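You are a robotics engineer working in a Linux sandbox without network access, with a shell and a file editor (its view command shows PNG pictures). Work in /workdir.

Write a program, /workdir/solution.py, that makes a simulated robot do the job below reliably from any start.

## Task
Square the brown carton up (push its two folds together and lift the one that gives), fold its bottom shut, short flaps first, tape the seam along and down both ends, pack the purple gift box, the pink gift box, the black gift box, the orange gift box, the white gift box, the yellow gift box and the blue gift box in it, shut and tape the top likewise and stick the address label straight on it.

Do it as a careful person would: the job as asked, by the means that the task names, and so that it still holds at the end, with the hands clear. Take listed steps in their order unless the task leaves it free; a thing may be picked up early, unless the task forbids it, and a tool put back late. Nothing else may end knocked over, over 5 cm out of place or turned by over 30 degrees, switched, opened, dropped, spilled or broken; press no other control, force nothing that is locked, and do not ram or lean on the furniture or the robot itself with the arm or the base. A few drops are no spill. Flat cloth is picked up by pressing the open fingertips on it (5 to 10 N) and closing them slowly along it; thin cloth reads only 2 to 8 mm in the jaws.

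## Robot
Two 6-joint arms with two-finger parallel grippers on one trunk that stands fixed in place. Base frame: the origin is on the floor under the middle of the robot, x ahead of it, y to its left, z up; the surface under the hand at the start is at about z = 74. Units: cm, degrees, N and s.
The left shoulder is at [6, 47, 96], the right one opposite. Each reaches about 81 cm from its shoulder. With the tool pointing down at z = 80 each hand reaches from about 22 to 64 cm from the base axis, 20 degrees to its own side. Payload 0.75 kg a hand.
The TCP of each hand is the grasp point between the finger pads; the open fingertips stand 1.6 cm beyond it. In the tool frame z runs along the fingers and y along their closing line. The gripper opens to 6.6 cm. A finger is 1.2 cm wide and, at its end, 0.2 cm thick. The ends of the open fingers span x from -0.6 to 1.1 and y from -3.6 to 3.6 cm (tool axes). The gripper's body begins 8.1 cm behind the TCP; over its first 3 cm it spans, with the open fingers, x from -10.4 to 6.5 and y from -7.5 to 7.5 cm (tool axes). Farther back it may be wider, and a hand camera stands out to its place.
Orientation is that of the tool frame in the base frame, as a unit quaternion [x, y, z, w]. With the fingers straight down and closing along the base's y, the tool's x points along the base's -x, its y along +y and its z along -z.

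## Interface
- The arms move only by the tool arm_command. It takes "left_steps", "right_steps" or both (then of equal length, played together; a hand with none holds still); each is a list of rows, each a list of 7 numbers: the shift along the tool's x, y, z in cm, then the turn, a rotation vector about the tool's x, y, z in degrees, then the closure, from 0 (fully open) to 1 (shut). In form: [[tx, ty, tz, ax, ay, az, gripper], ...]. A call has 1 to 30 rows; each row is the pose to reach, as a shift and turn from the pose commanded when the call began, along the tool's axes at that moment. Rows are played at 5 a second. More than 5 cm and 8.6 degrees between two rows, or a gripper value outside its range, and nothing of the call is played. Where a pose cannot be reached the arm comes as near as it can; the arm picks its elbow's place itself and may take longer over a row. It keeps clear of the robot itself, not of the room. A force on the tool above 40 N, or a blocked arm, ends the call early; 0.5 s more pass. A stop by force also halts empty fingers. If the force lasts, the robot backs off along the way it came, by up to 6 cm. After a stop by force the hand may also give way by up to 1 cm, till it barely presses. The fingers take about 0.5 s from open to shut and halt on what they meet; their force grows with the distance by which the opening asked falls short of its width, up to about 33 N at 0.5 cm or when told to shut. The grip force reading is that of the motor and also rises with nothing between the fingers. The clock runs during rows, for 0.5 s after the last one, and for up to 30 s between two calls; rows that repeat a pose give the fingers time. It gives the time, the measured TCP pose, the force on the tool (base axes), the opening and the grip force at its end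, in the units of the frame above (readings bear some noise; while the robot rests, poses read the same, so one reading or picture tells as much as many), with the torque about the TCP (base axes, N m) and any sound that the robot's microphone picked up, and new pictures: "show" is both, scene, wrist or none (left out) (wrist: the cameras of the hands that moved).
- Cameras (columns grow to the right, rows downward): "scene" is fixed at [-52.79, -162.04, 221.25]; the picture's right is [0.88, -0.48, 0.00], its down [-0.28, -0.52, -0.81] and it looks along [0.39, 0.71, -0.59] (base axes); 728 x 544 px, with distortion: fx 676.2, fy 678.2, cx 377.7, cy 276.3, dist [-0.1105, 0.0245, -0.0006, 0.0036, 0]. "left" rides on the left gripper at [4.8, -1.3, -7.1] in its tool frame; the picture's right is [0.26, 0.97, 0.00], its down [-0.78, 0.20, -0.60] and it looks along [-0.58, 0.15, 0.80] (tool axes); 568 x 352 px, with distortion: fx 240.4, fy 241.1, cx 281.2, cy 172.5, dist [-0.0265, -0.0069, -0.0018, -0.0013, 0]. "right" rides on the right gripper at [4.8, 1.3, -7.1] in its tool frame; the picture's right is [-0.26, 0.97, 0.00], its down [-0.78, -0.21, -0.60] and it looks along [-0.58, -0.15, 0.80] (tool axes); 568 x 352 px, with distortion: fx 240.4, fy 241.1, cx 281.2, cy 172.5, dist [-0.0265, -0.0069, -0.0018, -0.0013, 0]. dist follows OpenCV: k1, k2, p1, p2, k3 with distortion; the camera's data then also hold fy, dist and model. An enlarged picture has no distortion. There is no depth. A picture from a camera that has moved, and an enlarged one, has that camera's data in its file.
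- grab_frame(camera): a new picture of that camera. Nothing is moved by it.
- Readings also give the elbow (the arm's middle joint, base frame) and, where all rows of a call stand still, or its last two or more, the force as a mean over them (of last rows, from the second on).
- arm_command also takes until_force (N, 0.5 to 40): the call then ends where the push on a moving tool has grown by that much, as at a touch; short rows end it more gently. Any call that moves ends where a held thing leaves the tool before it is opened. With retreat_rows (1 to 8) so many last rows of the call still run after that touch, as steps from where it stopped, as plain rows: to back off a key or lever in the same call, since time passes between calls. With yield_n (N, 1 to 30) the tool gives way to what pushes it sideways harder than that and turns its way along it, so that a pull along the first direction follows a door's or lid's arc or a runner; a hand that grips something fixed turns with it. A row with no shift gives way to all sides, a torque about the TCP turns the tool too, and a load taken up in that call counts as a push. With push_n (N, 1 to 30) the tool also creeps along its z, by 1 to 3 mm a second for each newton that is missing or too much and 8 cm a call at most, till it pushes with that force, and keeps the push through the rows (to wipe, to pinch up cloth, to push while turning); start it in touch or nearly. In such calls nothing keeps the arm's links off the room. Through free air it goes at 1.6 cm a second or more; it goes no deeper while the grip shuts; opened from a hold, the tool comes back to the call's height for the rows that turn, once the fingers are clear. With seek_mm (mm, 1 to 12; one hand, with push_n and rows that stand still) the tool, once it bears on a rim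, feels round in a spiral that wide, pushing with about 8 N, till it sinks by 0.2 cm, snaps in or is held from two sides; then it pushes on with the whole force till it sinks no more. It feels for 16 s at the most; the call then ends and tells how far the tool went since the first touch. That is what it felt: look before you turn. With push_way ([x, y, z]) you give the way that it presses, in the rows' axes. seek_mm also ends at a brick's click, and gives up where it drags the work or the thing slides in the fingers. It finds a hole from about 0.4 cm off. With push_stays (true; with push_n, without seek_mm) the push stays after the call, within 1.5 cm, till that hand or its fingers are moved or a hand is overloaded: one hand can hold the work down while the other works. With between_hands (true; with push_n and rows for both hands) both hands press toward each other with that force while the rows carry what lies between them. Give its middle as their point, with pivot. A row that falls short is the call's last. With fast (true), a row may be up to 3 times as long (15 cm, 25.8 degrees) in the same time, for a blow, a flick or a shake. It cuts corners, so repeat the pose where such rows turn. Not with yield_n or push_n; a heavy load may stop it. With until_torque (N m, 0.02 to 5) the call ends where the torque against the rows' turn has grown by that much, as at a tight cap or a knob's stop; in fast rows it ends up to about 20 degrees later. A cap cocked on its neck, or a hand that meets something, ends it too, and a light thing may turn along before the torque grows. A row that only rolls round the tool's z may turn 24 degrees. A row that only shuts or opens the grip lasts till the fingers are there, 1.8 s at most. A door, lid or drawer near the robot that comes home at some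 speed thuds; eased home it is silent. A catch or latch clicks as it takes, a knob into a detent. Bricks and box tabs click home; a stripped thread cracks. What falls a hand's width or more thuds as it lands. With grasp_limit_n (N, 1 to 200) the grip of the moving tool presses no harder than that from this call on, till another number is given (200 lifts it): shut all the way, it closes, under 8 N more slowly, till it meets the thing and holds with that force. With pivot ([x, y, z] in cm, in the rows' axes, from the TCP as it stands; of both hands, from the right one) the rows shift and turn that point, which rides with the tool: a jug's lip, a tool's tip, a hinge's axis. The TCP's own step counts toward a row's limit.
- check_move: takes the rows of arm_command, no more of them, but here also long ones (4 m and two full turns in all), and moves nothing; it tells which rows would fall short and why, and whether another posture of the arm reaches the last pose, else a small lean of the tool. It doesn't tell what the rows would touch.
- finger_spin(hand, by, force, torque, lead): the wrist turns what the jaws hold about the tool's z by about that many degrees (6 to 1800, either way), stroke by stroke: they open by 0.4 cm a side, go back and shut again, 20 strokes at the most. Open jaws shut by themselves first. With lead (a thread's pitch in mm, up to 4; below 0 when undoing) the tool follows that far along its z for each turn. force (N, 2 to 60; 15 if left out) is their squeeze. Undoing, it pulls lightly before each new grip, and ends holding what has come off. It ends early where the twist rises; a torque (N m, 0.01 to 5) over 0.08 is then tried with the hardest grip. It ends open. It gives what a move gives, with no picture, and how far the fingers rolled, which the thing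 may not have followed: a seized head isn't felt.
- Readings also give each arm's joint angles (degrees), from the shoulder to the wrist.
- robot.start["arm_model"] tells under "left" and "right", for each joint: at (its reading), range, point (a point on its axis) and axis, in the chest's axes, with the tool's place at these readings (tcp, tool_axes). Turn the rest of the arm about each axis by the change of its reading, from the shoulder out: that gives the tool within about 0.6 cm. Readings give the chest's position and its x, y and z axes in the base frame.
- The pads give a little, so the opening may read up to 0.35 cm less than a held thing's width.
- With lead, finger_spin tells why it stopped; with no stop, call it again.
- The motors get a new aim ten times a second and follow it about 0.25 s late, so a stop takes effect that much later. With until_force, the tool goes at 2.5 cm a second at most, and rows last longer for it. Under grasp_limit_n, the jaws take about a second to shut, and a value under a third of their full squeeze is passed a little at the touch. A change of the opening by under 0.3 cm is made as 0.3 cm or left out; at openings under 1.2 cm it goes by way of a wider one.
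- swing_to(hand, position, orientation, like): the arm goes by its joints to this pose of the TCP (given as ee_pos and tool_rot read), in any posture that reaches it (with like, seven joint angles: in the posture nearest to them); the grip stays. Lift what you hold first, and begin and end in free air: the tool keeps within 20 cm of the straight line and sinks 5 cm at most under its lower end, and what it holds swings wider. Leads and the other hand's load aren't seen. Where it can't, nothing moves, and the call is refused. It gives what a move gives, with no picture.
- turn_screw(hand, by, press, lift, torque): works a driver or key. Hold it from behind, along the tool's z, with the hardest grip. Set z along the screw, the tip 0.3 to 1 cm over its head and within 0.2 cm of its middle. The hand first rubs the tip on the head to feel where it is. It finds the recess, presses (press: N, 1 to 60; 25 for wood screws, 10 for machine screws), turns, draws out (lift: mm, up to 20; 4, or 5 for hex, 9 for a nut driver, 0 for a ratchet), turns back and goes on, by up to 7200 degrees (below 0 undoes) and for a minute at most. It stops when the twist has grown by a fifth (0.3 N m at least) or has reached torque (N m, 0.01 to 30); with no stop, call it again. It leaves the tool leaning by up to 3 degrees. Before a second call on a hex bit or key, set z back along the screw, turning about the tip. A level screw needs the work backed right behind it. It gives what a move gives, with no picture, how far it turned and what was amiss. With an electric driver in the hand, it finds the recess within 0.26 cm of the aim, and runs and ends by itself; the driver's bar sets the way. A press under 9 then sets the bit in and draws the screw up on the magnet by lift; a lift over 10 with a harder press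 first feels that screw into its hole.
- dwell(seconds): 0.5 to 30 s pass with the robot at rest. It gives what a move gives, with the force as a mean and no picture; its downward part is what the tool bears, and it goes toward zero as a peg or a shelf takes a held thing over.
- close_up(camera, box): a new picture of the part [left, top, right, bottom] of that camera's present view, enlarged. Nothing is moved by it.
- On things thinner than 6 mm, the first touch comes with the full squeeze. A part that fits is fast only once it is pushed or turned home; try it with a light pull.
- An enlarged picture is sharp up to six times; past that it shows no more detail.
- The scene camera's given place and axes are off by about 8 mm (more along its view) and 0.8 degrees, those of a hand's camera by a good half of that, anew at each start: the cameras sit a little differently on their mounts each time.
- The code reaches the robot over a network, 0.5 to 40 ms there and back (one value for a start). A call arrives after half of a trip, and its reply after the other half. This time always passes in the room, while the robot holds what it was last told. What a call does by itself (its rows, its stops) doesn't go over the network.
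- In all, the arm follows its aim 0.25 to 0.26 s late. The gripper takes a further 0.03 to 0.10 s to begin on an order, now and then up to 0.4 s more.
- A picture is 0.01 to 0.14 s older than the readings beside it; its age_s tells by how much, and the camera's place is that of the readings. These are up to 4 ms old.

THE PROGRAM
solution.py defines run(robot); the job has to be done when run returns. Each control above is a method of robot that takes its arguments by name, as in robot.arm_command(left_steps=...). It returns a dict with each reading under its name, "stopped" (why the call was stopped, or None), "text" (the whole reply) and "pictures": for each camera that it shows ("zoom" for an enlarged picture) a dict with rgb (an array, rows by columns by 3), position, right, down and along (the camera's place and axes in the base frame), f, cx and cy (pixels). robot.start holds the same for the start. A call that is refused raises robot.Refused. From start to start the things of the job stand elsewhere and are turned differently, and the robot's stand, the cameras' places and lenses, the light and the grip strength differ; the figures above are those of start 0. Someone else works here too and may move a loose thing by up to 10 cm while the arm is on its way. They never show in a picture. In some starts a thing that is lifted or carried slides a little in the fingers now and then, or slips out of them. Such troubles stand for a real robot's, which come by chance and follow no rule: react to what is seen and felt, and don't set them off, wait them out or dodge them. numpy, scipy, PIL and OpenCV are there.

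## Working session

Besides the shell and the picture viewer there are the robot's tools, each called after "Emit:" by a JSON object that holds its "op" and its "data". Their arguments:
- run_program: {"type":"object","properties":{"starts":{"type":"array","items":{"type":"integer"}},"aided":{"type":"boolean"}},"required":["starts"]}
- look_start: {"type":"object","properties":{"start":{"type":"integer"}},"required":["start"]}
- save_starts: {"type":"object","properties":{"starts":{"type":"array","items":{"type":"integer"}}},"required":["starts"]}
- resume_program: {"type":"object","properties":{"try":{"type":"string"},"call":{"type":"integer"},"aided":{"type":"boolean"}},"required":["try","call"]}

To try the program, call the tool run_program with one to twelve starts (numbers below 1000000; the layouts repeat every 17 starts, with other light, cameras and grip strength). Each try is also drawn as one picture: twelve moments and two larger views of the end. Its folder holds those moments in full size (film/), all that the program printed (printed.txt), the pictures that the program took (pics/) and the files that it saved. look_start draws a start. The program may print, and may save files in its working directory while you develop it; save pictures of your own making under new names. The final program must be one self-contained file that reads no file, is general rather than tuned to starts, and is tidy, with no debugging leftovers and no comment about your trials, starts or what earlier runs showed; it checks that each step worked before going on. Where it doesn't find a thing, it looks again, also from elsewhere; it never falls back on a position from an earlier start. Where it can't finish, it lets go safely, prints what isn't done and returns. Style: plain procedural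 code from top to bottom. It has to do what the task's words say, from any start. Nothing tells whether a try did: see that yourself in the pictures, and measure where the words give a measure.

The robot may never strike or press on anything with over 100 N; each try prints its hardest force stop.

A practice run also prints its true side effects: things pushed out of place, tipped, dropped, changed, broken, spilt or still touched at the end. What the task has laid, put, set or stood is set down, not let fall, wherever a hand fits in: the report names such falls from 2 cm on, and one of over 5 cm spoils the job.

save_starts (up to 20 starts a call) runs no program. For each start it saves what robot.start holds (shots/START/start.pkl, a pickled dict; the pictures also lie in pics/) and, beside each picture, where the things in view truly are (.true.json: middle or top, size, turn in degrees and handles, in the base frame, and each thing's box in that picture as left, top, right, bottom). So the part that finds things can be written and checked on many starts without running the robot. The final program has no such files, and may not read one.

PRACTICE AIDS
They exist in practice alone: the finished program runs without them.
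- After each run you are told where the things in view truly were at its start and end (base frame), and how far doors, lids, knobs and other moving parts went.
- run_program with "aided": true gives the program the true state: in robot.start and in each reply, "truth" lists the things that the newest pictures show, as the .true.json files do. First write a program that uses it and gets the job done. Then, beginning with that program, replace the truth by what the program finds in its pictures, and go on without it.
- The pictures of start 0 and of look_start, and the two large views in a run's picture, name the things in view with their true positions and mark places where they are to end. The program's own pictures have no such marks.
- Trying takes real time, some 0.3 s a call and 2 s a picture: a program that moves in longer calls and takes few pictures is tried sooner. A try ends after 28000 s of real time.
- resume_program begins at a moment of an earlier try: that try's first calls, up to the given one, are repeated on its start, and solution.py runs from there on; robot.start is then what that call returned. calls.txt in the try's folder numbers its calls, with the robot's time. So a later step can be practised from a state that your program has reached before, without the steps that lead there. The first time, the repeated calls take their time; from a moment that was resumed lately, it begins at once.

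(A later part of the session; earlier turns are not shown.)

```bash
cd /workdir; cat src/survey.py
```

```text
# ---------------------------------------------------------------- looking and finding

GIFTS = ("purple", "pink", "black", "orange", "white", "yellow", "blue")
MODELS = dict({name: gift_solids for name in GIFTS}, carton=flat_solids, gun=lying_gun_solids, feeder=feeder_solids, easel=easel_solids)
PLACES, GUN = {}, {}
GREY = vec(-0.18, 0.28)
TINTS = dict(purple=(0.19, 0.86, -0.3), pink=(0.18, 0.42, 0.2), black=(-0.15, 0.27, -1.0), orange=(0.42, -0.55, -0.25),
             white=(-0.19, 0.3, 0.4), yellow=(-0.13, -0.6, 0.2), blue=(-0.4, 0.8, -0.1))
OUTLINES = dict(gun=(5.0, range(-180, 180, 4), 1.0), feeder=(7.4, range(-180, 180, 4), 0.95), carton=(1.1, range(-130, -49, 2), 0.7))
RIG_SPREAD = vec(0.8, 0.8, 1.5, 0.9, 0.9, 0.9, *[0.4, 0.4, 0.6, 2.0, 2.0, 2.2, 0.6, 0.4, 0.3, 0.4, 0.4, 0.7, 0.6, 0.6, 0.6] * 2)
CELL = 0.25
PLAN = np.stack(np.meshgrid(np.arange(16, 84, CELL), np.arange(-66, 60, CELL), [0.0], indexing="ij"), -1)[:, :, 0]


def look(hand):
    return view_of(call("grab_frame", camera=hand)["pictures"][hand], hand)


def zoom(point, radius):
    """An enlarged picture of the scene camera around this point."""
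    whole = dict(STATE["scene"], eye=eye_of(STATE["scene"]))
    size = vec(*whole["rgb"].shape[1::-1])
    half = np.minimum(size / size[1] * radius * scale_at(whole, point), size / 2 - 1)
    middle = np.clip(project(whole, point)[0], half, size - 1 - half)
    box = np.round([middle - half, middle + half]).astype(int).ravel().tolist()
    return view_of(call("close_up", camera="scene", box=box)["pictures"]["zoom"])


def peek(hand, target, bearing=0.0, tilt=15.0, roll=0.0, distance=30.0):
    """Aims the hand's camera at the target, leaning `tilt` toward a bearing counted from the shoulder's, if it can, and takes a picture."""
    outward = bearing_of(target - SHOULDER[hand])
    ways = []
    for share, more, further in [(s, m, f) for s, m in ((1, 0), (0.6, 0), (0.6, 15), (0.3, 30), (0, 45)) for f in (0, -5, 6)]:
        along = unit(lean(heading(outward + bearing * SIDE[hand]), tilt * share) + heading(outward) * np.tan(np.radians(more)))
        point = MOUNT[hand][:3, 3] + unit((-0.25, 0, 1)) * (distance + further)
        ways.append([put(point, target, facing(hand, target, along, roll * SIDE[hand]))])
    merit, _, _, q = rate(hand, ways, reach=8.0, gap=BERTH)
    if merit > 0:
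        travel(hand, q)
    return look(hand)


def stand_aside(hand, points):
    """Parks the arm where it hides the fewest of these points from the scene camera."""
    eye, gaps = eye_of(STATE["scene"])[:3, 3], gauge(hand)
    lines = (points - eye) / np.linalg.norm(points - eye, axis=1)[:, None]

    def cost(q):
        balls = arm_balls(hand, q)
        centres = balls[:, :3] - eye
        covered = ((centres ** 2).sum(1) - (lines @ centres.T) ** 2 < balls[:, 3] ** 2).any(1)
        return covered.mean() + sweep(joints(hand), q) / 2000

    parks = [vec(waist, shoulder, pitch - shoulder, 0, 175 - pitch, 0) for waist in (-30, -10, 10, 35)
             for shoulder in (-50, -25, 0) for pitch in (60, 80, 100)]
    travel(hand, min((q for q in parks if gaps(q).min() > BERTH), key=cost, default=joints(hand)))


def landmarks(view):
    """The lines of sight, in the camera's frame, of small features in the picture, and a code for each."""
    grey = cv2.createCLAHE(2.0, (4, 4)).apply(cv2.cvtColor(view["rgb"], cv2.COLOR_RGB2GRAY))
    free = cv2.resize(cv2.erode((view["arms"] > 900).astype(np.uint8), None), grey.shape[::-1], interpolation=cv2.INTER_NEAREST)
    points, codes = cv2.SIFT_create(900, contrastThreshold=0.02, enable_precise_upscale=True).detectAndCompute(grey, free)
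    return rays(dict(view, eye=np.eye(4)), [point.pt for point in points]), np.sqrt(codes / codes.sum(1)[:, None])


def crossings(views, pairs, lines):
    """For pairs of lines of sight: by how many pixels they miss each other, how far out, and where."""
    eyes, focals = (np.array(values)[pairs] for values in zip(*[(view["eye"], min(view["focal"][0], 600)) for view in views]))
    ways, base = np.einsum("nkij,nkj->nki", eyes[..., :3, :3], lines), eyes[:, 1, :3, 3] - eyes[:, 0, :3, 3]
    across = np.cross(ways[:, 0], ways[:, 1])
    sines = np.linalg.norm(across, axis=1) + 1e-9
    ranges = np.einsum("nki,ni->nk", np.cross(base[:, None], ways[:, ::-1]), across) / sines[:, None] ** 2
    gaps = (base * across).sum(1) / sines / (np.linalg.norm(ranges / focals, axis=1) + 1e-9)
    return gaps, ranges, eyes[:, 0, :3, 3] + ranges[:, :1] * ways[:, 0]


def pair_up(views):
    """The features that two views share: the numbers of the views, and the two lines of sight."""
    marks, found = [landmarks(view) for view in views], []
    for i, (lines, codes) in enumerate(marks):
        for j, (other_lines, other_codes) in enumerate(marks[:i] if views[i]["hand"] else []):
            unlike = 1 - codes @ other_codes.T
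            best, least = unlike.argmin(1), np.partition(unlike, 1, axis=1)
            sure = (least[:, 0] < 0.64 * least[:, 1]) & (unlike.argmin(0)[best] == np.arange(len(codes)))
            found += [(i, j, *lines[k], *other_lines[best[k]]) for k in np.flatnonzero(sure)]
    pairs, lines = np.array(found)[:, :2].astype(int), np.array(found)[:, 2:].reshape(-1, 2, 3)
    gaps, ranges, points = crossings(views, pairs, lines)
    keep = (np.abs(gaps) < 40) & (ranges > 8).all(1) & (np.abs(points - (55, -10, 88)) < (50, 100, 35)).all(1)
    return pairs[keep], lines[keep]


def rig(views, errors):
    """Puts these errors of the scene camera, the arms and their cameras into force."""
    mount_cameras()
    MOUNT["scene"] = STATE["scene"]["given"] @ nudge(errors[:6]) @ inv(STATE["scene"]["given"])
    for hand, numbers in zip(HANDS, errors[6:36].reshape(2, 15)):
        STATE[hand]["offsets"], MOUNT[hand] = numbers[:6], MOUNT[hand] @ nudge(numbers[9:])
        SHOULDER[hand] = SHOULDER_PLAN * (1, SIDE[hand], 1) + numbers[6:9]
    for view in views:
        view["eye"] = eye_of(view)


def plan_edges(views, height, others, cells):
    """The edges that the views agree on at this height over the table, on a part of the plan."""
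    points, sums, weights = PLAN[cells] + (TABLE + height) * UP, 0.0, 3.0
    for view in views:
        pixels, seen = sight(view, points.reshape(-1, 3))
        coarse = points[::3, ::3]
        behind = hidden(coarse.reshape(-1, 3), view["eye"][:3, 3], others, skin=-0.3).reshape(coarse.shape[:2])
        seen = seen.reshape(points.shape[:2]) & ~behind.repeat(3, 0).repeat(3, 1)[:len(points), :points.shape[1]]
        offsets = view["eye"][:3, 3] - points
        sharpness = np.minimum(view["focal"][0] * offsets[..., 2] / (offsets ** 2).sum(2), 5).astype(np.float32)
        weight = cv2.erode(seen.astype(np.uint8), np.ones((7, 7))) * sharpness ** 2
        sums = sums + edge_maps(sample(view["tone"], pixels.reshape(points.shape[:2] + (2,))), 1) * weight
        weights = weights + weight
    return sums / weights / 255


def spot(views, model, height, yaws, others, near=(50, 0), reach=70, count=1):
    """The likeliest places of a thing, by the outline of its top faces at about this height; each with its score."""
    rims = [(a, b) for solid in model(0, 0, 0) for a, b in zip(solid.reshape(-1, 3), np.roll(solid, -1, 1).reshape(-1, 3))
            if abs(a[2] - TABLE - height) + abs(b[2] - TABLE - height) < 1.6]
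    marks = np.array([(a + (b - a) * (k + 0.5) / n, b - a) for a, b in rims for n in [int(np.ceil(np.linalg.norm(b - a) / 0.9))] for k in range(n)])
    rim = int(np.linalg.norm(marks[:, 0, :2], axis=1).max() / CELL) + 2
    middle = (np.asarray(near[:2]) - PLAN[0, 0, :2]) / CELL
    cells = tuple(slice(max(0, int(m - reach / CELL) - rim), int(m + reach / CELL) + rim) for m in middle)
    maps = np.pad(plan_edges(views, height, others, cells), ((0, 0), (rim, rim), (rim, rim)))
    rows, columns = PLAN[cells].shape[:2]
    best, headings = np.zeros((rows, columns)), np.zeros((rows, columns))
    for yaw in yaws:
        points, along = (marks @ rot_z(yaw).T).transpose(1, 0, 2)
        scores = sum(maps[sector, i:i + rows, j:j + columns]
                     for sector, (i, j, _) in zip(sectors_of(along[:, 1::-1]), np.round(points / CELL).astype(int) + rim)) / len(marks)
        best, headings = np.maximum(best, scores), np.where(scores > best, yaw, headings)
    best[np.linalg.norm(PLAN[cells][..., :2] - near[:2], axis=2) > reach] = 0
    found = []
    for _ in range(count):
        cell = np.unravel_index(best.argmax(), best.shape)
        found.append((vec(*PLAN[cells][cell][:2], headings[cell]), best[cell]))
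        best[np.linalg.norm(PLAN[cells] - PLAN[cells][cell], axis=2) < 4] = 0
    return found


def seeing(views, point, others):
    """The views that show this point best."""
    views = [view for view in views if sight(view, point)[1][0] and not hidden(point[None], view["eye"][:3, 3], others)[0]]
    return sorted(views, key=lambda view: -scale_at(view, point) * unit(view["eye"][:3, 3] - point)[2])[:6]


def tints_at(view, points):
    """Redness, blueness and lightness at those of these points that show, and whether each is free of glare."""
    pixels, seen = sight(view, points)
    colours = view["tone"][pixels[seen, 1].round().astype(int), pixels[seen, 0].round().astype(int)] ** 2
    logs = np.log(colours + 4)
    return np.column_stack([logs[:, 0] - logs[:, 1], logs[:, 2] - logs[:, 1], logs.mean(1)]), colours.max(1, initial=0) < 250


def is_brown(tints):
    return (tints[:, 0] > 0.03) & (tints[:, 1] < -0.12)


def gift_tint(views, place, others):
    """The tint of a gift box, set against the table's."""
    T, found, weights = gift_pose(*place), [], []
    skin = [rot_z(90 * k) @ point for k in range(4) for point in ((1.8, 1.8, 3.8), (1.9, 0, 3.8), (2.5, -1.3, 2.4), (2.5, 1.3, 2.4))]
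    for view in views:
        points = apply(T, skin)
        tints, fair = tints_at(view, points[~hidden(points, view["eye"][:3, 3], gift_solids(*place) + list(others))])
        table = tints_at(view, PLAN[30:200:8, 56:-56:8].reshape(-1, 3) + TABLE * UP)[0]
        brown = table[is_brown(table)]
        found.append(tints - (np.median(brown, 0) if len(brown) > 10 else vec(0.2, -0.35, 5.0)))
        weights.append(0.15 + fair)
    return np.average(np.vstack(found), 0, np.concatenate(weights))


def unlikeness(tint, colour):
    """How far a tint is from the colour, which may show paler or deeper."""
    hue, light = np.array(TINTS[colour][:2]) - GREY, TINTS[colour][2]
    depth = np.clip((tint[:2] - GREY) @ hue / (hue @ hue), 0.6, 1.6)
    off = (tint[:2] - GREY - depth * hue) / (0.07 + 0.1 * depth * np.linalg.norm(hue))
    return np.sqrt(off @ off + ((tint[2] - light) / 0.35) ** 2)


def find_gifts(views, names, others, near=(50, 0), reach=70, lies=((),)):
    """The places of those of these gift boxes that show. A lie may tell that a box is tipped and, in the carton, how high it is."""
    fits, boxes = [], []
    for lie in lies:
        model = lambda *place: gift_solids(*place, *lie)
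        top = model(0, 0, 0)[0][..., 2].max()
        for rough, score in spot(views, model, top - TABLE, range(0, 180 if any(lie[:1]) else 90, 6), others, near, reach, len(names) + 5):
            best = seeing(views, vec(*rough[:2], top + 0.1), others)
            if best and score > 0.25 and in_carton(rough) == (len(lie) > 1):
                place, _, share = fit_edges(best, lambda x: model(*x), rough, (1, 1, 10), (4, 3, 2), others=others)
                fits.append((vec(*place, *lie), score + share, gift_tint(best, (*place, *lie), others)))
    for fit in sorted(fits, key=lambda fit: -fit[1]):
        boxes += [fit] * all(np.linalg.norm(fit[0][:2] - box[0][:2]) > 3 for box in boxes)
    merits = np.array([[score - 0.12 * unlikeness(tint, name) for _, score, tint in boxes] + [0.8] * len(names) for name in names])
    return {names[i]: boxes[k][0] for i, k in zip(*linear_sum_assignment(merits, maximize=True)) if k < len(boxes)}


def find(views, name, others, near=(50, 0), reach=70, yaws=None):
    """The place of the tape gun, the feeder, the flat carton or the easel, or None."""
    height, turns, least = OUTLINES[name]
    found = []
    for rough, score in spot(views, MODELS[name], height, yaws or turns, others, near, reach, 3):
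        place, _, share = fit_edges(views, lambda x: MODELS[name](*x), rough, (1, 1, 5), (4, 3, 2), others=others)
        found.append((score + share, place, score))
    merit, place, _ = max(found, key=lambda item: item[0])
    return place if merit > least else None


def find_things(views):
    """Notes the places of the things that show, the large ones first, since they hide the others."""
    rough = search(views, easel_solids, varied(vec(68, -4, 0), 2, range(-24, 25, 4)), 16, 1.5)[0]
    rough = search(views, easel_solids, varied(rough, 2, range(-3, 4)), 2, 0.5)[0]
    PLACES.clear()
    PLACES["easel"] = fit_edges(views, lambda x: easel_solids(*x), rough, (1, 1, 3))[0]
    for name in ("feeder", "gun", "carton"):
        others = solids_at(PLACES) + stand_solids()
        PLACES.update(find_gifts(views, GIFTS, others) if name == "carton" else {})
        place = find(views, name, others)
        PLACES.update({} if place is None else {name: place})


def solids_at(places):
    return [solid for name, place in places.items() for solid in MODELS[name](*place)]


def calibrate(views):
    """Learns how the arms and the cameras are off from what the views share, finds the things, and fits all of it at once."""
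    errors = np.zeros(36)
    rig(views, errors)
    pairs, lines = pair_up(views)

    def misses(numbers):
        rig(views, numbers)
        return crossings(views, pairs, lines)[0]

    def model(numbers):
        rig(views, numbers)
        PLACES.update(zip(list(PLACES), numbers[36:].reshape(-1, 3)))
        return solids_at(PLACES)

    for width in (20, 12, 8, 5, 3, 2, 1.5, 1, 1):
        errors = improve(misses, errors, np.zeros(36), RIG_SPREAD, 2 / (width ** 2 + 1), [width] * 4)[0]
    rig(views, errors)
    find_things(views)
    places = np.concatenate(list(PLACES.values()))
    return fit_edges(views, model, np.concatenate([errors, places]), np.concatenate([RIG_SPREAD, [3, 3, 5] * len(PLACES)]),
                     (4, 3, 2, 2), others=stand_solids(), ties=lambda: crossings(views, pairs, lines)[0])[2]


def front_edge(views):
    """How far ahead of the robot the table's top begins."""
    rows = PLAN[:90:2, 160:-160:8] + TABLE * UP
    brown = [np.concatenate([is_brown(tints_at(view, row[~hidden(row, view["eye"][:3, 3], stand_solids() + solids_at(PLACES))])[0])
                             for view in views]) for row in rows]
    balance = np.cumsum([0.0] + [0.5 - row.mean() if len(row) else 0.0 for row in brown])
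    return rows[0, 0, 0] + 2 * CELL * balance.argmax()


def note(name, place):
    """Notes where a thing is, for the eyes and for the arms."""
    PLACES[name] = place
    ROOM[name], T = MODELS[name](*place), flat_pose(*place[:3])
    if name == "gun":
        ROOM[name] = [block(T, (-15.4, -3, 0), (-2, -0.4, 4.6)), block(T, (9, -6.4, 0), (15.4, -0.5, 5.6))]
        ROOM[name] += [block(T @ pose(ROLL, rot_z(30 * k)), (-5.3, -1.5, 0), (5.3, 1.5, 5.4)) for k in range(6)]
    if name == "easel":
        ROOM[name].append(block(T, (7, -21, 0), (15, 21, 13)))


def survey():
    """Looks at the table from many sides, finds everything and learns how the arms and cameras are off."""
    STATE["scene"] = view_of(STATE["robot"].start["pictures"]["scene"])
    ROOM["unseen"] = [block(np.eye(4), (10, -90, 70), (90, 60, TABLE + 8)), block(pose((57, 0, TABLE), rot_y(26)), (0, -38, 0), (20, 28, 32))]
    for hand in HANDS:
        stand_aside(hand, PLAN[28:228:16, 46:-30:16].reshape(-1, 3) + TABLE * UP)
    views = [view_of(call("grab_frame", camera="scene")["pictures"]["scene"])]
    views += [zoom(vec(x, y, TABLE + 2), 23) for x, y in ((42, 35), (42, 0), (50, -38))]
    styles = ((0, 5, 0), (0, 25, -60), (70, 35, 70), (150, 25, 100), (-60, 30, 20), (-70, 30, -100), (0, 25, 0), (100, 35, -70))
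    spots = dict(left=((30, 36), (50, 42), (36, 28), (42, 32), (52, 18), (40, 10), (38, 0), (34, 14)),
                 right=((32, -46), (62, -42), (44, -42), (48, -46), (56, -18), (42, -14), (38, -4), (36, -20)))
    for hand in HANDS:
        park = joints(hand)
        views += [peek(hand, vec(*spot_, TABLE + 2), *style) for spot_, style in zip(spots[hand], styles)]
        travel(hand, park)
    for more in ((), ((64, 40), (70, -42), (26, 20), (26, -30)), ((70, 25), (56, -55), (40, 50), (28, -2), (56, 5))):
        for hand in HANDS:
            park = joints(hand)
            views += [peek(hand, vec(x, y, TABLE + 2), tilt=25) for x, y in more if y * SIDE[hand] > 0]
            travel(hand, park) if more else None
        if calibrate(views) > 0.4 and len(PLACES) == len(MODELS):
            break
    else:
        raise Trouble("could not make out the %s" % (", ".join(name for name in MODELS if name not in PLACES) or "table"))
    del ROOM["unseen"]
    STATE["edge"] = front_edge(views)
    for name, place in PLACES.items():
        note(name, place)
    GUN["home"] = PLACES["gun"]
    for hand in HANDS:
        swing(hand, joints(hand))
```

```bash
cd /workdir; cat src/carton.py src/setup.py
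```

```text
# ---------------------------------------------------------------- the opened carton

# Its frame: x along the seam, toward the right arm; z toward the flaps that are being worked on.
HALF, SHORT_HINGE, FLAP, BOARD = vec(12.15, 8.7, 5.05), 4.7, 8.6, 0.175
TOP = HALF[2] + BOARD
FLAPS = dict(near=Y, far=-Y, lefthand=X, righthand=-X)
SHELL = ("walls", *FLAPS)
CARTON = dict(lying=True, bottom=False, taped=False, numbers=np.zeros(8))


def upright_pose(x, y, yaw):
    return flat_pose(x, y, yaw, TABLE + HALF[2] + (BOARD if CARTON["bottom"] else FLAP))


def carton_pose(x, y, yaw, shear=0.0):
    """The middle of the carton. Lying, it is placed by the wall that it lies on."""
    if CARTON["lying"]:
        return flat_pose(x, y, yaw) @ pose(rot_y(shear) @ UP * HALF[1] + BOARD * UP, rot_x(90))
    return upright_pose(x, y, yaw)


def carton_now():
    return carton_pose(*CARTON["numbers"][:4])


def in_carton(place, margin=0.0):
    """Tells if the carton stands on its bottom and this place lies within its walls."""
    inside = np.abs(apply(inv(carton_now()), (*place[:2], TABLE))[:2]) < HALF[:2] + margin
    return CARTON["bottom"] and not CARTON["lying"] and inside.all()


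def hinge_of(flap, shear=0.0):
    """The frame of a flap's crease in the carton's frame, with y inward; and half its length."""
    inward, skew = FLAPS[flap], rot_z(-shear)
    if inward[1]:
        return pose(-skew @ inward * HALF[1] + HALF[2] * UP, tool_axes(UP, inward)), HALF[0]
    return pose(-inward * HALF[0] + SHORT_HINGE * UP, tool_axes(UP, skew @ inward)), HALF[1]


def carton_parts(x, y, yaw, shear, *angles):
    C, parts = carton_pose(x, y, yaw, shear), dict(walls=[])
    for flap, angle in zip(FLAPS, angles):
        H, half = hinge_of(flap, shear)
        parts[flap] = [block(C @ H @ pose((0, 0, 0), rot_x(-angle)), (0.25 - half, -BOARD, 0), (half - 0.25, BOARD, FLAP))]
        parts["walls"].append(block(C @ H, (-half, -BOARD, -2 * H[2, 3] - FLAP * (not CARTON["bottom"])), (half, BOARD, 0)))
    if CARTON["bottom"]:
        parts["walls"].append(block(C, -HALF - (0, 0, BOARD), HALF * (1, 1, -1) + (0, 0, 3 * BOARD)))
    return parts


def carton_solids(*numbers):
    return sum(carton_parts(*numbers).values(), [])


def index_of(name):
    return 3 + ("shear", *FLAPS).index(name)


def expect(**changes):
    """Notes what has been done to the carton: its place (x, y, yaw), its shear or the angles of its flaps."""
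    numbers = CARTON["numbers"].copy()
    for name, value in changes.items():
        numbers[slice(3) if name == "place" else index_of(name)] = value
    CARTON["numbers"] = numbers
    ROOM.update(carton_parts(*numbers))


def angle_of(flap):
    return CARTON["numbers"][index_of(flap)]


def fit_carton(views, reach, unsure):
    """The carton's numbers as the views show them, and the share of its edges that are met. `unsure` gives ranges of angles."""
    numbers, others = CARTON["numbers"], lying_about() + [block(carton_now(), (-13, -2.4, TOP), (13, 2.4, TOP + 0.2))] * CARTON["taped"]
    numbers = search(views, carton_solids, varied(numbers, 2, np.linspace(-3, 3, 7) * min(reach, 8) ** 0.8), reach, max(0.6, reach / 9), others)[0]
    for name, (low, high) in unsure.items():
        index = index_of(name)
        numbers = search(views, carton_solids, varied(numbers, index, np.arange(low, high + 1, 4) - numbers[index]), 1.0 * (index == 3), 0.5, others)[0]
    return fit_edges(views, lambda x: carton_solids(*x), numbers, (1, 1, 3, 4, 6, 6, 6, 6), (7, 5, 3, 2), others=others)[::2]


def inspect(reach=3.0, instead=(), **unsure):
    """Looks at the carton with all cameras and notes how it stands: about as expected, or else in one of the other states."""
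    states = [dict(CARTON), *instead]
    for bearing, tilt, further in ((0, 35, reach), (50, 30, 12.0), (-50, 30, 20.0)):
        middle = carton_now()[:3, 3] + 3 * UP
        views = [peek(hand, middle, bearing, tilt, distance=36) for hand in HANDS] + [zoom(middle, 22 + further)]
        fits = []
        for state in states:
            CARTON.update(state)
            fits.append((*fit_carton(views, further, unsure), state))
        numbers, share, state = max(fits, key=lambda fit: fit[1])
        print("inspect", numbers.round(1), [round(fit[1], 2) for fit in fits])
        CARTON.update(dict(state, numbers=numbers) if share > 0.4 else states[0])
        expect()
        if share > 0.4:
            return views
    raise Trouble("the carton is not as it should be")


def glance(view, **unsure):
    """Notes how the carton has shifted, from this view and the scene camera's. Gives both."""
    views = [view, zoom(carton_now()[:3, 3], 26)]
    for reach in (3.0, 12.0):
        numbers, share = fit_carton(views, reach, unsure)
        print("glance", numbers.round(1), round(share, 2))
        if share > 0.35:
            expect(place=numbers[:3], **{name: numbers[index_of(name)] for name in unsure})
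            return views
    return inspect(**unsure)


# ---------------------------------------------------------------- setting the carton up

DIAGONAL = -50.0


def workplace():
    return vec(max(37.0, STATE["edge"] + 8.5), -3.5, DIAGONAL)


def anvil_way(F, along):
    """The left hand, half open, standing on the table behind the left fold."""
    T = F @ put(TIP, (-13.3, along, -0.2), tool_axes(lean(X, 27), -Y))
    return [shifted(T, 10 * UP), shifted(T, 2 * UP), T]


def pusher(F, along, flip, x, z, slope=12.0):
    """The open right hand with the inside of its rear finger's tip at this place of the carton's cross-section."""
    return F @ put((0.25, 3.3 * flip, 1.6), (x, along, z), tool_axes(lean(-X, slope), flip * X))


def pusher_way(F, along, flip, first=2.0, push=3.2):
    """The right hand comes down beside the right fold, and carries it on an arc from this angle of the wall to past upright."""
    fold = lambda angle: vec(10.6 + 17 * np.cos(np.radians(angle)), 0.3 + 17 * np.sin(np.radians(angle)))
    x, z = fold(first) + (2.8, -0.2)
    way = [pusher(F, along, flip, x, z + rise, np.interp(first, (20, 120), (12, 45))) for rise in (8 if first < 8 else 4, 2, 0)]
    for angle in np.linspace(first, 100, 24):
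        x, z = fold(angle) + unit((-13.4, 0.3) - fold(angle)) * np.interp(angle, (2, 30, 60, 120), (push, 0.8 * push, 1.6, 1.2))
        way.append(pusher(F, along, flip, x, z, np.interp(angle, (20, 120), (12, 45))))
    return way


def fold_places(F, ignore):
    """Where along the folds the hands have the most room, and how much."""
    options = []
    for along in (0, -2, 2, -4, 4):
        left = rate("left", [anvil_way(F, np.clip(along, -3, 3))], ignore)
        right = rate("right", [pusher_way(F, along, flip) for flip in (1, -1)], ignore)
        options.append((min(left[0], right[0]) - 0.05 * abs(along), along))
    return max(options)


def drag_ways(hand, F, G):
    """A shut hand bears on the flat carton with the back of a finger, and takes it from F to G."""
    ways = []
    for way_in in (SIDE[hand] * X, Y, unit(Y + SIDE[hand] * X)):
        for flip in (1, -1):
            T = put(TIP, (7 - 11 * SIDE[hand], 0, -0.1), tool_axes(lean(way_in, 25), flip * way_in))
            ways.append([shifted(F @ T, 6 * UP)] + [blend(F, G, t) @ T for t in (0, 0.5, 1)] + [shifted(G @ T, 6 * UP)])
    return ways


def squaring_place():
    """The nearest place for the flat carton where it can be squared and stood up."""
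    now, fixed, best = PLACES["carton"], ("carton", "table", *GIFTS, *HANDS), (-99, None)
    rim = [(x, y, z) for x in range(-12, 30, 2) for y in (-13.3, -6.5, 0, 6.5, 13.3) for z in (1, 5)]
    places = [vec(*(now[:2] + shift[:2] + 8.5 * (heading(now[2]) - heading(yaw))[:2]), yaw) for shift in disc(7.5, 1.5) for yaw in (now[2], -82, -90)]
    for place in sorted(places, key=lambda place: np.linalg.norm((place - now) / (1, 1, 4))):
        G, cost = flat_pose(*place), 0.2 * far_off(place) + 0.03 * np.linalg.norm((place - now) / (1, 1, 4))
        merit = min(ruler(blocks_but(fixed))(np.column_stack([apply(G, rim), np.zeros(len(rim))])).min() / 2, 0.8)
        if merit - cost > best[0]:
            merit = min(merit, fold_places(G, fixed)[0])
        if merit - cost > best[0]:
            merit = min(merit, rate("left", standing_ways(carton_pose(*place), workplace()), fixed)[0])
        best = max(best, (merit - cost, place), key=lambda item: item[0])
    return best[1]


def make_room(place):
    """Moves the gift boxes that lie where the hands or the carton will have to be, or that the carton would hide."""
    F, G, W = flat_pose(*PLACES["carton"]), flat_pose(*place), flat_pose(*workplace())
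    busy = [block(G, (-22, -6.5, 0), (35, 6.5, 9)), block(W, (-14.5, -11, 0), (14.5, 11, 9)), block(W @ pose((0, 0, 0), rot_z(-40)), (-14.5, -11, 0), (14.5, 11, 9))]
    if far_off(place):
        busy += [block(blend(F, G, t), (-12, -13.5, 0), (29, 13.5, 9)) for t in (0.5, 1)]
    busy.append(block(np.eye(4), (40, -20, TABLE), (80, 16, TABLE + 9)))
    for name in sorted(GIFTS, key=lambda name: -np.hypot(*(PLACES[name] - PLACES["carton"])[:2])):
        if ruler(busy)(vec(*PLACES[name][:2], TABLE + 2, 3.3)[None]).min() < 0:
            move_aside(name, busy)


def far_off(place):
    return np.hypot(*(place - PLACES["carton"])[:2]) > 1.4 or abs(place[2] - PLACES["carton"][2]) > 4


def find_flat():
    F = flat_pose(*PLACES["carton"])
    find_again("left", "carton", [peek(hand, apply(F, (x, 0, 1)), tilt=10) for hand, x in zip(HANDS, (-8, 25))] + [zoom(apply(F, (8, 0, 0)), 24)])


def lay_ready():
    """Slides the flat carton to where there is room to square it."""
    find_flat()
    place = squaring_place()
    for attempt in range(3):
        make_room(place)
        if not far_off(place):
            return
        for hand in HANDS:
            fingers(hand, 1.0)
        F, G = flat_pose(*PLACES["carton"]), flat_pose(*place)
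        left, right = set_out_both({hand: drag_ways(hand, F, G) for hand in HANDS}, ("carton", "table"))
        move(left[1:], right[1:], cm=1.0)
        note("carton", place)
        find_flat()


def break_folds(F, along, flip, height, firm):
    """Pushes the flat carton's folds together with this force and lifts the right one a little.
    Gives the rest of the hand's way; None if no fold gave."""
    beside = pusher_way(F, along, flip)[2]
    land("right", shifted(beside, -1.3 * UP))
    rise = np.clip(at("right")[2, 3] - beside[2, 3] + height, -0.7, 0.7)
    move(right=shifted(beside, rise * UP), cm=0.5)
    for push in np.arange(2.0, 5.0, 0.4):
        way = [shifted(T, rise * UP) for T in pusher_way(F, along, flip, push=push)]
        if not move(right=way[3], cm=0.7) or np.hypot(*STATE["reply"]["right_wrist_force"][:2]) > firm:
            break
    pressed = lag("right") @ F[:3, 0]
    if move(right=way[4:12]) and lag("right") @ F[:3, 0] < pressed + 0.3:
        return way[12:]
    move(right=way[10:1:-1])
    move(right=way[0])
    return None


def press_over(F, way):
    """Carries the right fold on till the walls lean as far as they go, and keeps them so till the creases have yielded."""
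    move(right=way)
    for _ in range(5):
        if lag("right")[2] < 0.7:
            move(right=shifted(goal("right"), F[:3, :3] @ (-0.3, 0, -1.0)), cm=0.7)
    call("dwell", seconds=15)
    move(right=[shifted(way[-1], F[:3, :3] @ shift) for shift in ((0, 0, 0), (4, 0, 2), (9, 0, 6), (12, 0, 10))], cm=1.5)


def square():
    """Pushes the carton's two folds together till the right one rises, and so far over that it springs back to square."""
    expect(place=PLACES.pop("carton"), shear=88.0)
    del ROOM["carton"]
    for attempt in range(5):
        F, angle, ignore = flat_pose(*CARTON["numbers"][:3]), max(2.0, 90 - angle_of("shear")), (*SHELL, "table")
        fingers("left", 0.5)
        fingers("right", 0.0)
        along = fold_places(F, (*ignore, *HANDS))[1]
        left = set_out("left", [anvil_way(F, np.clip(along, -3, 3))], (*ignore, "right"), gap=1.0)
        flip = max((1, -1), key=lambda flip: rate("right", [pusher_way(F, along, flip, angle)], (*ignore, "left"), gap=1.0)[0])
        way = set_out("right", [pusher_way(F, along, flip, angle)], (*ignore, "left"), gap=1.0)
        move(left[1], way[1])
        land("left", left[2])
        if angle < 8:
            way = break_folds(F, along, flip, 0.7 - 0.12 * attempt, 26 + 1.5 * attempt)
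        else:
            move(right=way[2:4], cm=0.7)
            way = way[4:]
        if way:
            press_over(F, way)
        move(left=[shifted(goal("left"), F[:3, :3] @ shift) for shift in ((-1.5, 0, 2), (-6, 0, 16))])
        expect(place=(*apply(F, (5, 0, 0))[:2], CARTON["numbers"][2]), shear=0.0)
        inspect(7.0, [dict(CARTON, numbers=numbers) for numbers in varied(CARTON["numbers"], 3, (20, 40, 88))], shear=(-20, 88))
        if abs(angle_of("shear")) < 9:
            return
    raise Trouble("the carton would not stay square")


def standing_way(C, S, flip, slant):
    """The left hand takes the upper long flap of the lying carton C and swings it up till it stands at S."""
    G = pose((-4.5, HALF[1], 11.2), tool_axes(rot_y(-slant) @ -UP, flip * Y))
    first = C @ pose(G[:3, 3], rot_x(-12) @ G[:3, :3])
    last = S @ pose(G[:3, 3], rot_x(-11) @ G[:3, :3])
    back = shifted(first, -6 * (C @ G)[:3, 2])
    way = [shifted(back, 6 * UP), back, first]
    for t in np.linspace(0, 1, 7):
        T, tilts = blend(first, last, t), np.radians(89 * t + vec(0, 4, 8))
        way.append(pose((*T[:2, 3], TABLE + 2 + (17.2 * np.cos(tilts) + (11.5 + S[2, 3] - TABLE) * np.sin(tilts)).max()), T[:3, :3]))
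    return way + [shifted(S @ G, -0.3 * UP)]


def standing_ways(C, place):
    return [standing_way(C, upright_pose(*place), flip, slant) for slant in (25, 40, 55, 10) for flip in (1, -1)]


def stand_up():
    """Stands the lying carton up at the workplace, with the flaps that face the robot on top."""
    for attempt in range(4):
        fingers("left", 0.0)
        stand_aside("right", upright_pose(*workplace())[None, :3, 3])
        way = set_out("left", standing_ways(carton_now(), workplace()), SHELL)
        move(left=way[1])
        move(left=way[2], cm=1.5)
        fingers("left", 1.0, 6, grasp_limit_n=200)
        move(left=way[3:], cm=1.5, degrees=4)
        fingers("left", 0.5)
        move(left=shifted(goal("left"), 7 * UP - 4 * goal("left")[:3, 2]))
        before = dict(CARTON)
        CARTON["lying"] = False
        expect(place=workplace())
        inspect(4.0, [before])
        if not CARTON["lying"]:
            return set_straight()
    raise Trouble("could not stand the carton up")


def set_straight():
    """Takes the standing carton by its near long flap, and draws it to the workplace if it is off."""
    for attempt in range(3):
        off = CARTON["numbers"][:3] - workplace()
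        if np.hypot(*off[:2]) < 1.6 and abs(off[2]) < 4:
            return
        C, S = carton_now(), upright_pose(*workplace())
        grips = [hinge_of("near")[0] @ pose((0, 0, 0), rot_x(-angle_of("near"))) @ pose((0, 0, 6.8), tool_axes(lean(X, slant), flip * Y))
                 for slant in (0, 20, -20, 35, -35) for flip in (1, -1)]
        fingers("right", 0.3)
        stand_aside("left", S[None, :3, 3])
        way = set_out("right", [[C @ G @ pose((0, 0, -6))] + [blend(C, S, t) @ G for t in (0, 0.33, 0.66, 1)] for G in grips], SHELL)
        move(right=way[1], cm=1.5)
        fingers("right", 1.0, 5, grasp_limit_n=200)
        move(right=way[2:], cm=1.0, degrees=3)
        fingers("right", 0.5)
        move(right=goal("right") @ pose((0, 0, -7)))
        expect(place=workplace())
        inspect(4.0)


def tipping_way(hand, C, L, flip, swing_):
    """A shut hand presses the back of a finger on an end wall, and rolls the carton from C onto its far wall, at L."""
    way_in = SIDE[hand] * X
    hold = lambda gap: put((0.25, flip * 0.2, 1.6), vec(0, -5.3, 0.3) - way_in * (HALF[0] + 0.3 + gap),
                           rot_x(swing_) @ tool_axes(lean(way_in, 28), flip * way_in))
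    way = [shifted(C @ hold(3), 4 * UP), C @ hold(2), C @ hold(-0.8)]
    for t in np.linspace(0, 1, 10):
        B = blend(C, pose(L[:3, 3], L[:3, :3] @ rot_x(90)), t) @ pose((0, 0, 0), rot_x(-90 * t))
        low = apply(B, [(0, y, z) for y in (-8.9, 8.9) for z in (-13.7, 5.2)])[:, 2].min()
        way.append(shifted(B, (TABLE + 1.5 - low) * UP) @ hold(-0.8))
    return way + [L @ hold(-0.8), L @ hold(2), shifted(L @ hold(3), 8 * UP)]


def tip_over():
    """Rolls the carton between both hands from its open top onto its side, with that top toward the robot."""
    place = vec(workplace()[0] + 4, -3, -90)
    for attempt in range(4):
        C, L = carton_now(), flat_pose(*place, TABLE + HALF[1] + BOARD) @ pose((0, 0, 0), rot_x(-90))
        for hand in HANDS:
            fingers(hand, 1.0)
        left, right = set_out_both({hand: [tipping_way(hand, C, L, flip, swing_) for swing_ in (60, 50) for flip in (1, -1)] for hand in HANDS}, SHELL)
        move(left[1], right[1], hold=2)
        move(left[2], right[2], cm=1.0)
        move(left[3:-3], right[3:-3], cm=2.0, degrees=4)
        move(left[-3:-1], right[-3:-1], cm=1.0)
        move(left[-1], right[-1])
        before = dict(CARTON)
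        CARTON.update(lying=True, bottom=True, taped=False)
        expect(place=place, shear=0, **dict.fromkeys(FLAPS, 0))
        inspect(4.0, [before])
        if CARTON["lying"]:
            return
    raise Trouble("could not turn the carton over")
```

```bash
cd /workdir; cat src/tape.py src/flaps.py
```

```text
# ---------------------------------------------------------------- taping

GRIP, NOSE, GUN_WEIGHT = vec(-7.5, -1.72, 0.0), vec(15.3, 0.0, -2.9), 4.5
HANGING = vec(143.0, 0.8, 1.2, 0.0, 0.0)


def gun_in_tool(droop, x=0.25, z=1.4, roll=0.0, pitch=0.0):
    """The tape gun in the tool's frame: at a droop of 90 degrees it hangs along the fingers."""
    return pose((x, 0, z), rot_y(droop + 180) @ from_rotvec((roll, 0, pitch))) @ pose(-GRIP)


def gun_grip(place, raised, K):
    """The tool's pose on the tape gun that lay at this place and is raised about its nose."""
    return flat_pose(*place, TABLE + 2.9) @ pose(NOSE, rot_y(raised)) @ pose(-NOSE) @ inv(K)


def carry_gun(numbers):
    K = gun_in_tool(*numbers)
    balls = np.array([(x, -1.72, 0, 2.2) for x in (-14, -11, -4)] + [(*ROLLER, 2.8), (10.5, -3.5, 0, 2.8)]
                     + [(*(ROLL + 3 * heading(60 * k)), 3.0) for k in range(6)])
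    GUN["seat"] = numbers
    STATE["right"].update(held=np.column_stack([apply(K, balls[:, :3]), balls[:, 3]]), load=(apply(K, (2, 0, 0)), 0.6 * GUN_WEIGHT * UP))


def held_gun():
    """Tells if the tape gun is in the right hand, and notes how it sits there where the cameras show that clearly."""
    if not 1.6 < opening("right") < 3.4:
        return False
    STATE["right"]["held"] = np.zeros((0, 4))
    T, best = at("right"), (0.3, GUN["seat"])
    views = [look("left"), zoom(apply(T @ gun_in_tool(*GUN["seat"]), ROLL), 22)]
    for change in (0, -8, 8, -17, 17):
        numbers, errors, share = fit_edges(views, lambda x: gun_solids(T @ gun_in_tool(*x)), (GUN["seat"][0] + change, *HANGING[1:]),
                                           (8, 0.3, 0.3, 1, 1), (16, 10, 6, 4, 3, 2), others=blocks_but(["gun"]))
        print("gun", numbers.round(1), round(errors[0], 1), round(share, 2)) if change == 0 or (errors[0] < 1.0 and share - abs(change) / 100 > best[0]) else None
        if errors[0] < 1.0:
            best = max(best, (share - abs(change) / 100, numbers), key=lambda item: item[0])
    carry_gun(best[1])
    return True


def lifting_way(droop):
    """The way down to the tape gun's handle, up with it, and over to where it will hang straight down."""
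    T = gun_grip(PLACES["gun"], 0, gun_in_tool(droop))
    high = vec(*T[:2, 3], TABLE + 27) + 8 * heading(PLACES["gun"][2])
    return from_above(T, 8) + [pose(high, T[:3, :3]), pose(high, gun_grip(PLACES["gun"], 90, gun_in_tool(139))[:3, :3])]


def gun_at_home(place):
    return np.hypot(*(place - GUN["home"])[:2]) < 3.5 and abs(wrap(place[2] - GUN["home"][2])) < 20


def take_gun():
    """Takes the tape gun by its handle, and lets it swing round in the fingers till it hangs as it is needed."""
    for attempt in range(4):
        fingers("right", 0.0)
        droops = (20, 10, 0, 35)
        merit, number, way, q = rate("right", [lifting_way(droop) for droop in droops], ["gun"], reach=25, gap=0.8)
        if merit < -0.3:
            raise Trouble("the tape gun is out of reach")
        travel("right", q)
        was = PLACES["gun"]
        if find_again("right", "gun", [look("right"), zoom(vec(*was[:2], TABLE), 20)]) > 2.0:
            GUN["home"] = PLACES["gun"] if attempt == 0 and gun_at_home(was) else GUN["home"]
            continue
        way = lifting_way(droops[number])
        move(right=[shifted(way[1], 3 * UP), way[1]], cm=1.5)
        fingers("right", 1.0, 5, grasp_limit_n=200)
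        if 1.6 < opening("right") < 3.4:
            move(right=way[2:], cm=2.0)
            fingers("right", 1.0, 8, grasp_limit_n=10)
            fingers("right", 1.0, 6, grasp_limit_n=200)
            GUN["seat"] = HANGING
            if held_gun():
                del ROOM["gun"], PLACES["gun"]
                return
        let_go("right", 0.0)
    raise Trouble("could not pick up the tape gun")


def put_gun_back():
    """Stands the tape gun on its nose and lays it down, letting it swing back in the fingers."""
    if held_gun():
        seat, lying = GUN["seat"], lambda droop: vec(droop, *GUN["seat"][1:3], 0, 0)
        ways = [[gun_grip(GUN["home"], raised * t, gun_in_tool(*(t * seat + (1 - t) * lying(droop)))) for t in np.linspace(1, 0, 8)]
                for raised in (70, 60) for droop in (20, 5, 35)]
        STATE["right"]["held"] = np.zeros((0, 4))
        way, q = choose("right", [[shifted(way[0], 5 * UP)] + way for way in ways], gap=0.8)
        carry_gun(seat)
        travel("right", q)
        move(right=way[1], cm=1.5)
        STATE["right"]["load"] = None
        move(right=way[2:], cm=1.5)
    let_go("right", 0.0)
    note("gun", GUN["home"])
    find_again("right", "gun", [look("right"), zoom(vec(*GUN["home"][:2], TABLE), 22)])


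def rolling(x, z, slope, y=0.0):
    """The tool's pose that has the roller's axis at this place of the carton, z counted from its top, with the handle ahead."""
    axes = np.column_stack([rot_y(-slope) @ -X, rot_y(-slope) @ UP, Y])
    return carton_now() @ put(ROLLER, (x, y, TOP + z), axes) @ inv(gun_in_tool(*GUN["seat"]))


def roll(*places):
    move(right=[rolling(*place) for place in places], cm=0.7, degrees=4)


def backing_ways():
    """The open left hand stands against the left end wall."""
    ways = []
    for slope, flip in [(slope, flip) for slope in (35, 25, 45, 15) for flip in (1, -1)]:
        T = carton_now() @ put(TIP, (-HALF[0] - 0.4, 0, TOP - 3), tool_axes(lean(X, slope), flip * Y))
        ways.append([shifted(T, 6 * UP - 2.5 * inward("lefthand")), shifted(T, -1.5 * inward("lefthand")), T])
    return ways


def roller_lag():
    return carton_now()[:3, :3].T @ lag("right", apply(gun_in_tool(*GUN["seat"]), ROLLER))


def sits_well():
    """Looks how the tape gun sits in the fingers now, and tells if it can be worked so."""
    return held_gun() and 128 < GUN["seat"][0] < 160


def tape_left_end():
    stroke = [rolling(-16, -4.8, 88), rolling(-9.3, -4.8, 88), rolling(-9, 0, 78), rolling(12, 0, 78)]
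    set_out("right", [[rolling(x, z, 88)] + stroke for x, z in ((-17.5, -1), (-17, -3), (-16, -4.5))], (*SHELL, "left"))
    if not sits_well():
        return False
    roll((-16, -4.8, 88), (-14, -4.8, 88), (-9.3, -4.8, 88), (-9.3, -0.5, 88), (-12.5, 1, 86), (-12.5, 3, 82))
    return sits_well()


def tape_top(first, last):
    """Sets the roller on the seam and runs it along in short runs. Tells if it was felt to bear on the top all the way."""
    landing, depth = np.clip(first, -9.5, 9.5), -0.6
    roll((landing, 3, 78), (landing, depth, 78, -0.9))
    for x in (first, *np.arange(first + 3, last, 5), last):
        if roller_lag()[2] < 0.5 or abs(roller_lag()[0]) > 2.5:
            move(right=shifted(goal("right"), 5 * UP))
            return False
        depth = np.clip(depth + roller_lag()[2] - 1.7, -1.8, 0.4)
        roll((x - roller_lag()[0], depth, 78, -0.9))
    return True


def tape_holds():
    """Eases both hands off the flaps and looks whether the tape keeps them down; if not, the left hand presses them down again."""
    holding = goal("left")
    move(shifted(at("left"), 2.5 * UP), shifted(goal("right"), 4 * UP))
    glance(look("left"), near=(58, 90), far=(58, 90))
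    holds = min(angle_of("near"), angle_of("far")) > 76
    expect(near=90, far=90)
    if not holds:
        move(left=holding, cm=1.0)
    return holds


def tape_right_end():
    backing = set_out("left", backing_ways(), SHELL)
    move(left=backing[1:], cm=1.0)
    set_out("right", [[rolling(16.5, -0.7, 25)]], gap=1.0)
    if sits_well():
        roll((15, -0.7, 25), (10, -0.7, 25), (10, -5.5, 25), (16, -5.5, 25))
    move(backing[1::-1], [rolling(20, -5, 35), rolling(25, -3, 70)], cm=1.5)


def tape_seam():
    """Runs the tape up the left end, along the seam and down the right end. The left hand lets go once the tape holds the flaps."""
    for attempt in range(4):
        take_gun()
        if tape_left_end():
            glance(look("left"))
            if tape_top(-11.3, -9) and (attempt == 3 or tape_holds()):
                break
        put_gun_back()
    else:
        raise Trouble("could not set the tape on the seam")
    move(left=shifted(goal("left"), 3 * UP - 12 * inward("far") - 3 * inward("lefthand")))
    STATE["left"]["busy"] = False
    if tape_top(-9, 11.5):
        roll((12, 4, 78))
        CARTON["taped"] = True
        glance(look("left"))
        tape_right_end()
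    put_gun_back()
    for attempt in range(2):
        if not gun_at_home(PLACES["gun"]):
            take_gun()
            put_gun_back()


def tape_shows(view, spot_, along):
    """How much more orange the seam is at this spot than the board beside it."""
    C, tints = carton_now(), []
    for across in ((-1.5, -0.8, 0.8, 1.5), (-5.5, -4.5, 4.5, 5.5)):
        points = apply(C, [spot_ + y * Y + step * along for y in across for step in (-0.5, 0.5)])
        tints.append(tints_at(view, points[~hidden(points, view["eye"][:3, 3], [block(C, -HALF, HALF)])])[0])
    return (np.median(tints[0], 0) - np.median(tints[1], 0)) @ (1, -0.5, 0) if min(map(len, tints)) > 3 else 0.0


def is_taped():
    """Looks whether the tape lies all along the seam and down both ends."""
    spots = [(vec(x, 0, TOP + 0.1), X) for x in np.linspace(-10.5, 10.5, 8)]
    spots += [(vec(x, 0, TOP - z), UP) for x in (-HALF[0] - 0.3, HALF[0] + 0.3) for z in (1.3, 3.6)]
    views = inspect()
    for hand, x, bearing, tilt in (("left", -12, 0, 50), ("right", 12, -60, 45), ("left", 0, 70, 35), ("right", 0, 50, 40), ("right", 12, -80, 55)):
        shows = [max(tape_shows(view, *item) for view in views) for item in spots]
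        print("tape", np.round(shows, 2))
        if min(shows) > 0.12:
            return True
        views.append(peek(hand, apply(carton_now(), (x, 0, 3)), bearing, tilt, distance=27))
    return all(max(tape_shows(view, *item) for view in views) > 0.12 for item in spots)


def tape_shut():
    """Tapes the seam that the left hand holds shut, and again while any of the tape is missing."""
    for attempt in range(3):
        tape_seam()
        if is_taped():
            return
        for hand in HANDS:
            fingers(hand, 1.0)
        fold_long_flaps()
    raise Trouble("the tape would not stick all along")


# ---------------------------------------------------------------- flaps

def on_flap(flap, angles, radii, along=0.0, side=1):
    """Places for a fingertip beside a flap at these angles: outside it (side 1) or inside (-1), `along` the carton's x or y."""
    H = carton_now() @ hinge_of(flap, angle_of("shear"))[0]
    along *= np.cross(FLAPS[flap], UP).sum()
    return [apply(H, rot_x(-angle) @ (along, -0.5 * side, radius)) for angle, radius in np.broadcast(angles, radii)]


def inward(flap):
    return carton_now()[:3, :3] @ FLAPS[flap]


def short_way(flap, rolls, last, along=0.0):
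    """A shut hand folds a short flap, and on into the carton; on the way it turns from the first roll to the second."""
    angles, way = np.linspace(min(angle_of(flap), 0) - 20, last, 20), []
    for angle, place in zip(angles, on_flap(flap, angles, np.interp(angles, (20, 80), (7.0, 6.0)), along)):
        axes = tool_axes(-UP, rot_z(np.interp(angle, (35, 100), rolls)) @ inward(flap))
        way.append(put(TIP, place, turn(np.cross(inward(flap), UP), np.interp(angle, (0, 90, 165), (30, 20, -12))) @ axes))
    return [shifted(way[0], 2 * UP - 2 * inward(flap))] + way


def back_out(way, flap):
    """The way back from a folded short flap."""
    return way[11:][::-1] + [shifted(way[11], 7 * UP - 2 * inward(flap))]


def crease_short_flaps():
    """Folds both short flaps so far in that they stay shut."""
    for attempt in range(3):
        for hand in HANDS:
            fingers(hand, 1.0)
        ways = lambda hand, along: [short_way(hand + "hand", rolls, 170, along) for rolls in ((0, -58), (-180, -122))]
        along = max((0, -2, -4), key=lambda along: min(rate("right", ways("right", along), (*SHELL, "left"))[0], 0.8))
        left, right = set_out_both({hand: ways(hand, along) for hand in HANDS}, SHELL)
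        move(left[1:], right[1:], cm=1.0)
        call("dwell", seconds=6)
        move(back_out(left, "lefthand"), back_out(right, "righthand"))
        expect(lefthand=92, righthand=92, shear=0)
        inspect(lefthand=(0, 110), righthand=(0, 110))
        if min(angle_of("lefthand"), angle_of("righthand")) > 84:
            return
    raise Trouble("the short flaps would not stay down")


def long_ways(flap, last=110):
    """A shut hand folds a long flap from outside, and ends bearing on it."""
    angles = np.linspace(min(angle_of(flap), 0) - 20, last, 16)
    ways = [[put(TIP, place, tool_axes(lean(rot_z(slant) @ inward(flap), slope), flip * np.cross(inward(flap), UP)))
             for place in on_flap(flap, angles, 6.0, -2.5)] for slope, slant in ((36, 0), (44, 0), (44, 15), (44, 30), (52, 30)) for flip in (1, -1)]
    return [[shifted(way[0], 2 * UP - inward(flap))] + way for way in ways]


def holding_ways(first, along):
    """The open left hand brings the far flap down with one finger; the other one lands on the near flap."""
    ways = []
    for slope, slant, flip in [(slope, slant, flip) for slope in (48, 56) for slant in (38, 50) for flip in (1, -1)]:
        way_in = rot_z(slant) @ inward("far")
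        across = np.cross(way_in, UP)
        way = [put(TIP, place + 3.45 * across, tool_axes(lean(way_in, slope), flip * across))
               for place in on_flap("far", np.linspace(first, 95, 8), 6.6, along)]
        ways.append([shifted(way[0], 3 * UP - 2 * way_in)] + way + [shifted(way[-1], -1.6 * UP)])
    return ways


def hold_both():
    """While the right hand keeps the near flap down, the left one takes over both long flaps."""
    tip, outward = apply(goal("right"), TIP), -inward("near")
    flatter = put(TIP, (*tip[:2], carton_now()[2, 3] + HALF[2] - 0.7), turn(np.cross(UP, outward), 18) @ goal("right")[:3, :3])
    move(shifted(goal("left"), 10 * UP - 5 * inward("far")), flatter)
    expect(near=90, far=45)
    fingers("left", 0.0)
    move(left=set_out("left", holding_ways(25, 8.5) + holding_ways(25, 7.0), SHELL, gap=0.5)[1:], cm=1.0)
    expect(far=90)
    STATE["left"]["busy"] = True
    move(right=shifted(goal("right"), 10 * UP + 8 * outward))


def fold_long_flaps():
    """Folds both long flaps at once, so that the light carton stays where it is."""
    left, right = set_out_both(dict(left=long_ways("far"), right=long_ways("near")), SHELL, gap=0.8)
    move(left[1:], right[1:], cm=1.0)
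    hold_both()


def fold_short_top_flaps():
    """Creases the right short flap; the left one lies on the gift boxes and has to be held. Gives the left hand's pose over it."""
    for hand in HANDS:
        fingers(hand, 1.0)
    ignore = ("walls", "lefthand", "righthand")
    lefts = [short_way("lefthand", (roll, roll), 96, 4.0) for roll in (45, 65, -160, 20, -135)]
    rights = [short_way("righthand", (roll, roll), 170, along) for along in (3.0, 0.0, -3.0) for roll in (58, -58, 122, 40)]
    in_line = rate("right", rights[:8], (*ignore, "left"), gap=0.8)[0] > 0.4
    left, right = set_out_both(dict(left=lefts, right=rights[:8] if in_line else rights), ignore, gap=0.8)
    move(left[1:], right[1:], cm=1.0)
    call("dwell", seconds=10)
    move(right=back_out(right, "righthand"))
    clamp = put(TIP, apply(left[-1], TIP), turn(inward("lefthand") + 0.5 * inward("near"), -16) @ left[-1][:3, :3])
    move(left=[clamp, shifted(clamp, -2.2 * UP)], cm=0.7)
    expect(lefthand=98, righthand=96)
    return shifted(clamp, 12 * UP - 4 * inward("lefthand"))


def fold_top_flaps():
    """Folds the short flaps, then the near long one, which keeps them down, and last the far one."""
    for attempt in range(3):
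        above = fold_short_top_flaps()
        set_out("right", long_ways("near"), SHELL, gap=0.8)
        glance(look("right"), righthand=(40, 110))
        if angle_of("righthand") > 82:
            way = set_out("right", long_ways("near"), SHELL, gap=0.8)
            if move(right=way[1:], cm=1.0):
                break
            move(right=way[::-1])
        move(left=above)
        inspect(6.0, near=(-70, 60), lefthand=(20, 110), righthand=(20, 110))
    else:
        raise Trouble("the top flaps would not go down")
    expect(near=90)
    move(left=above)
    move(left=set_out("left", long_ways("far"), SHELL, gap=0.8)[1:], cm=1.0)
    hold_both()
```

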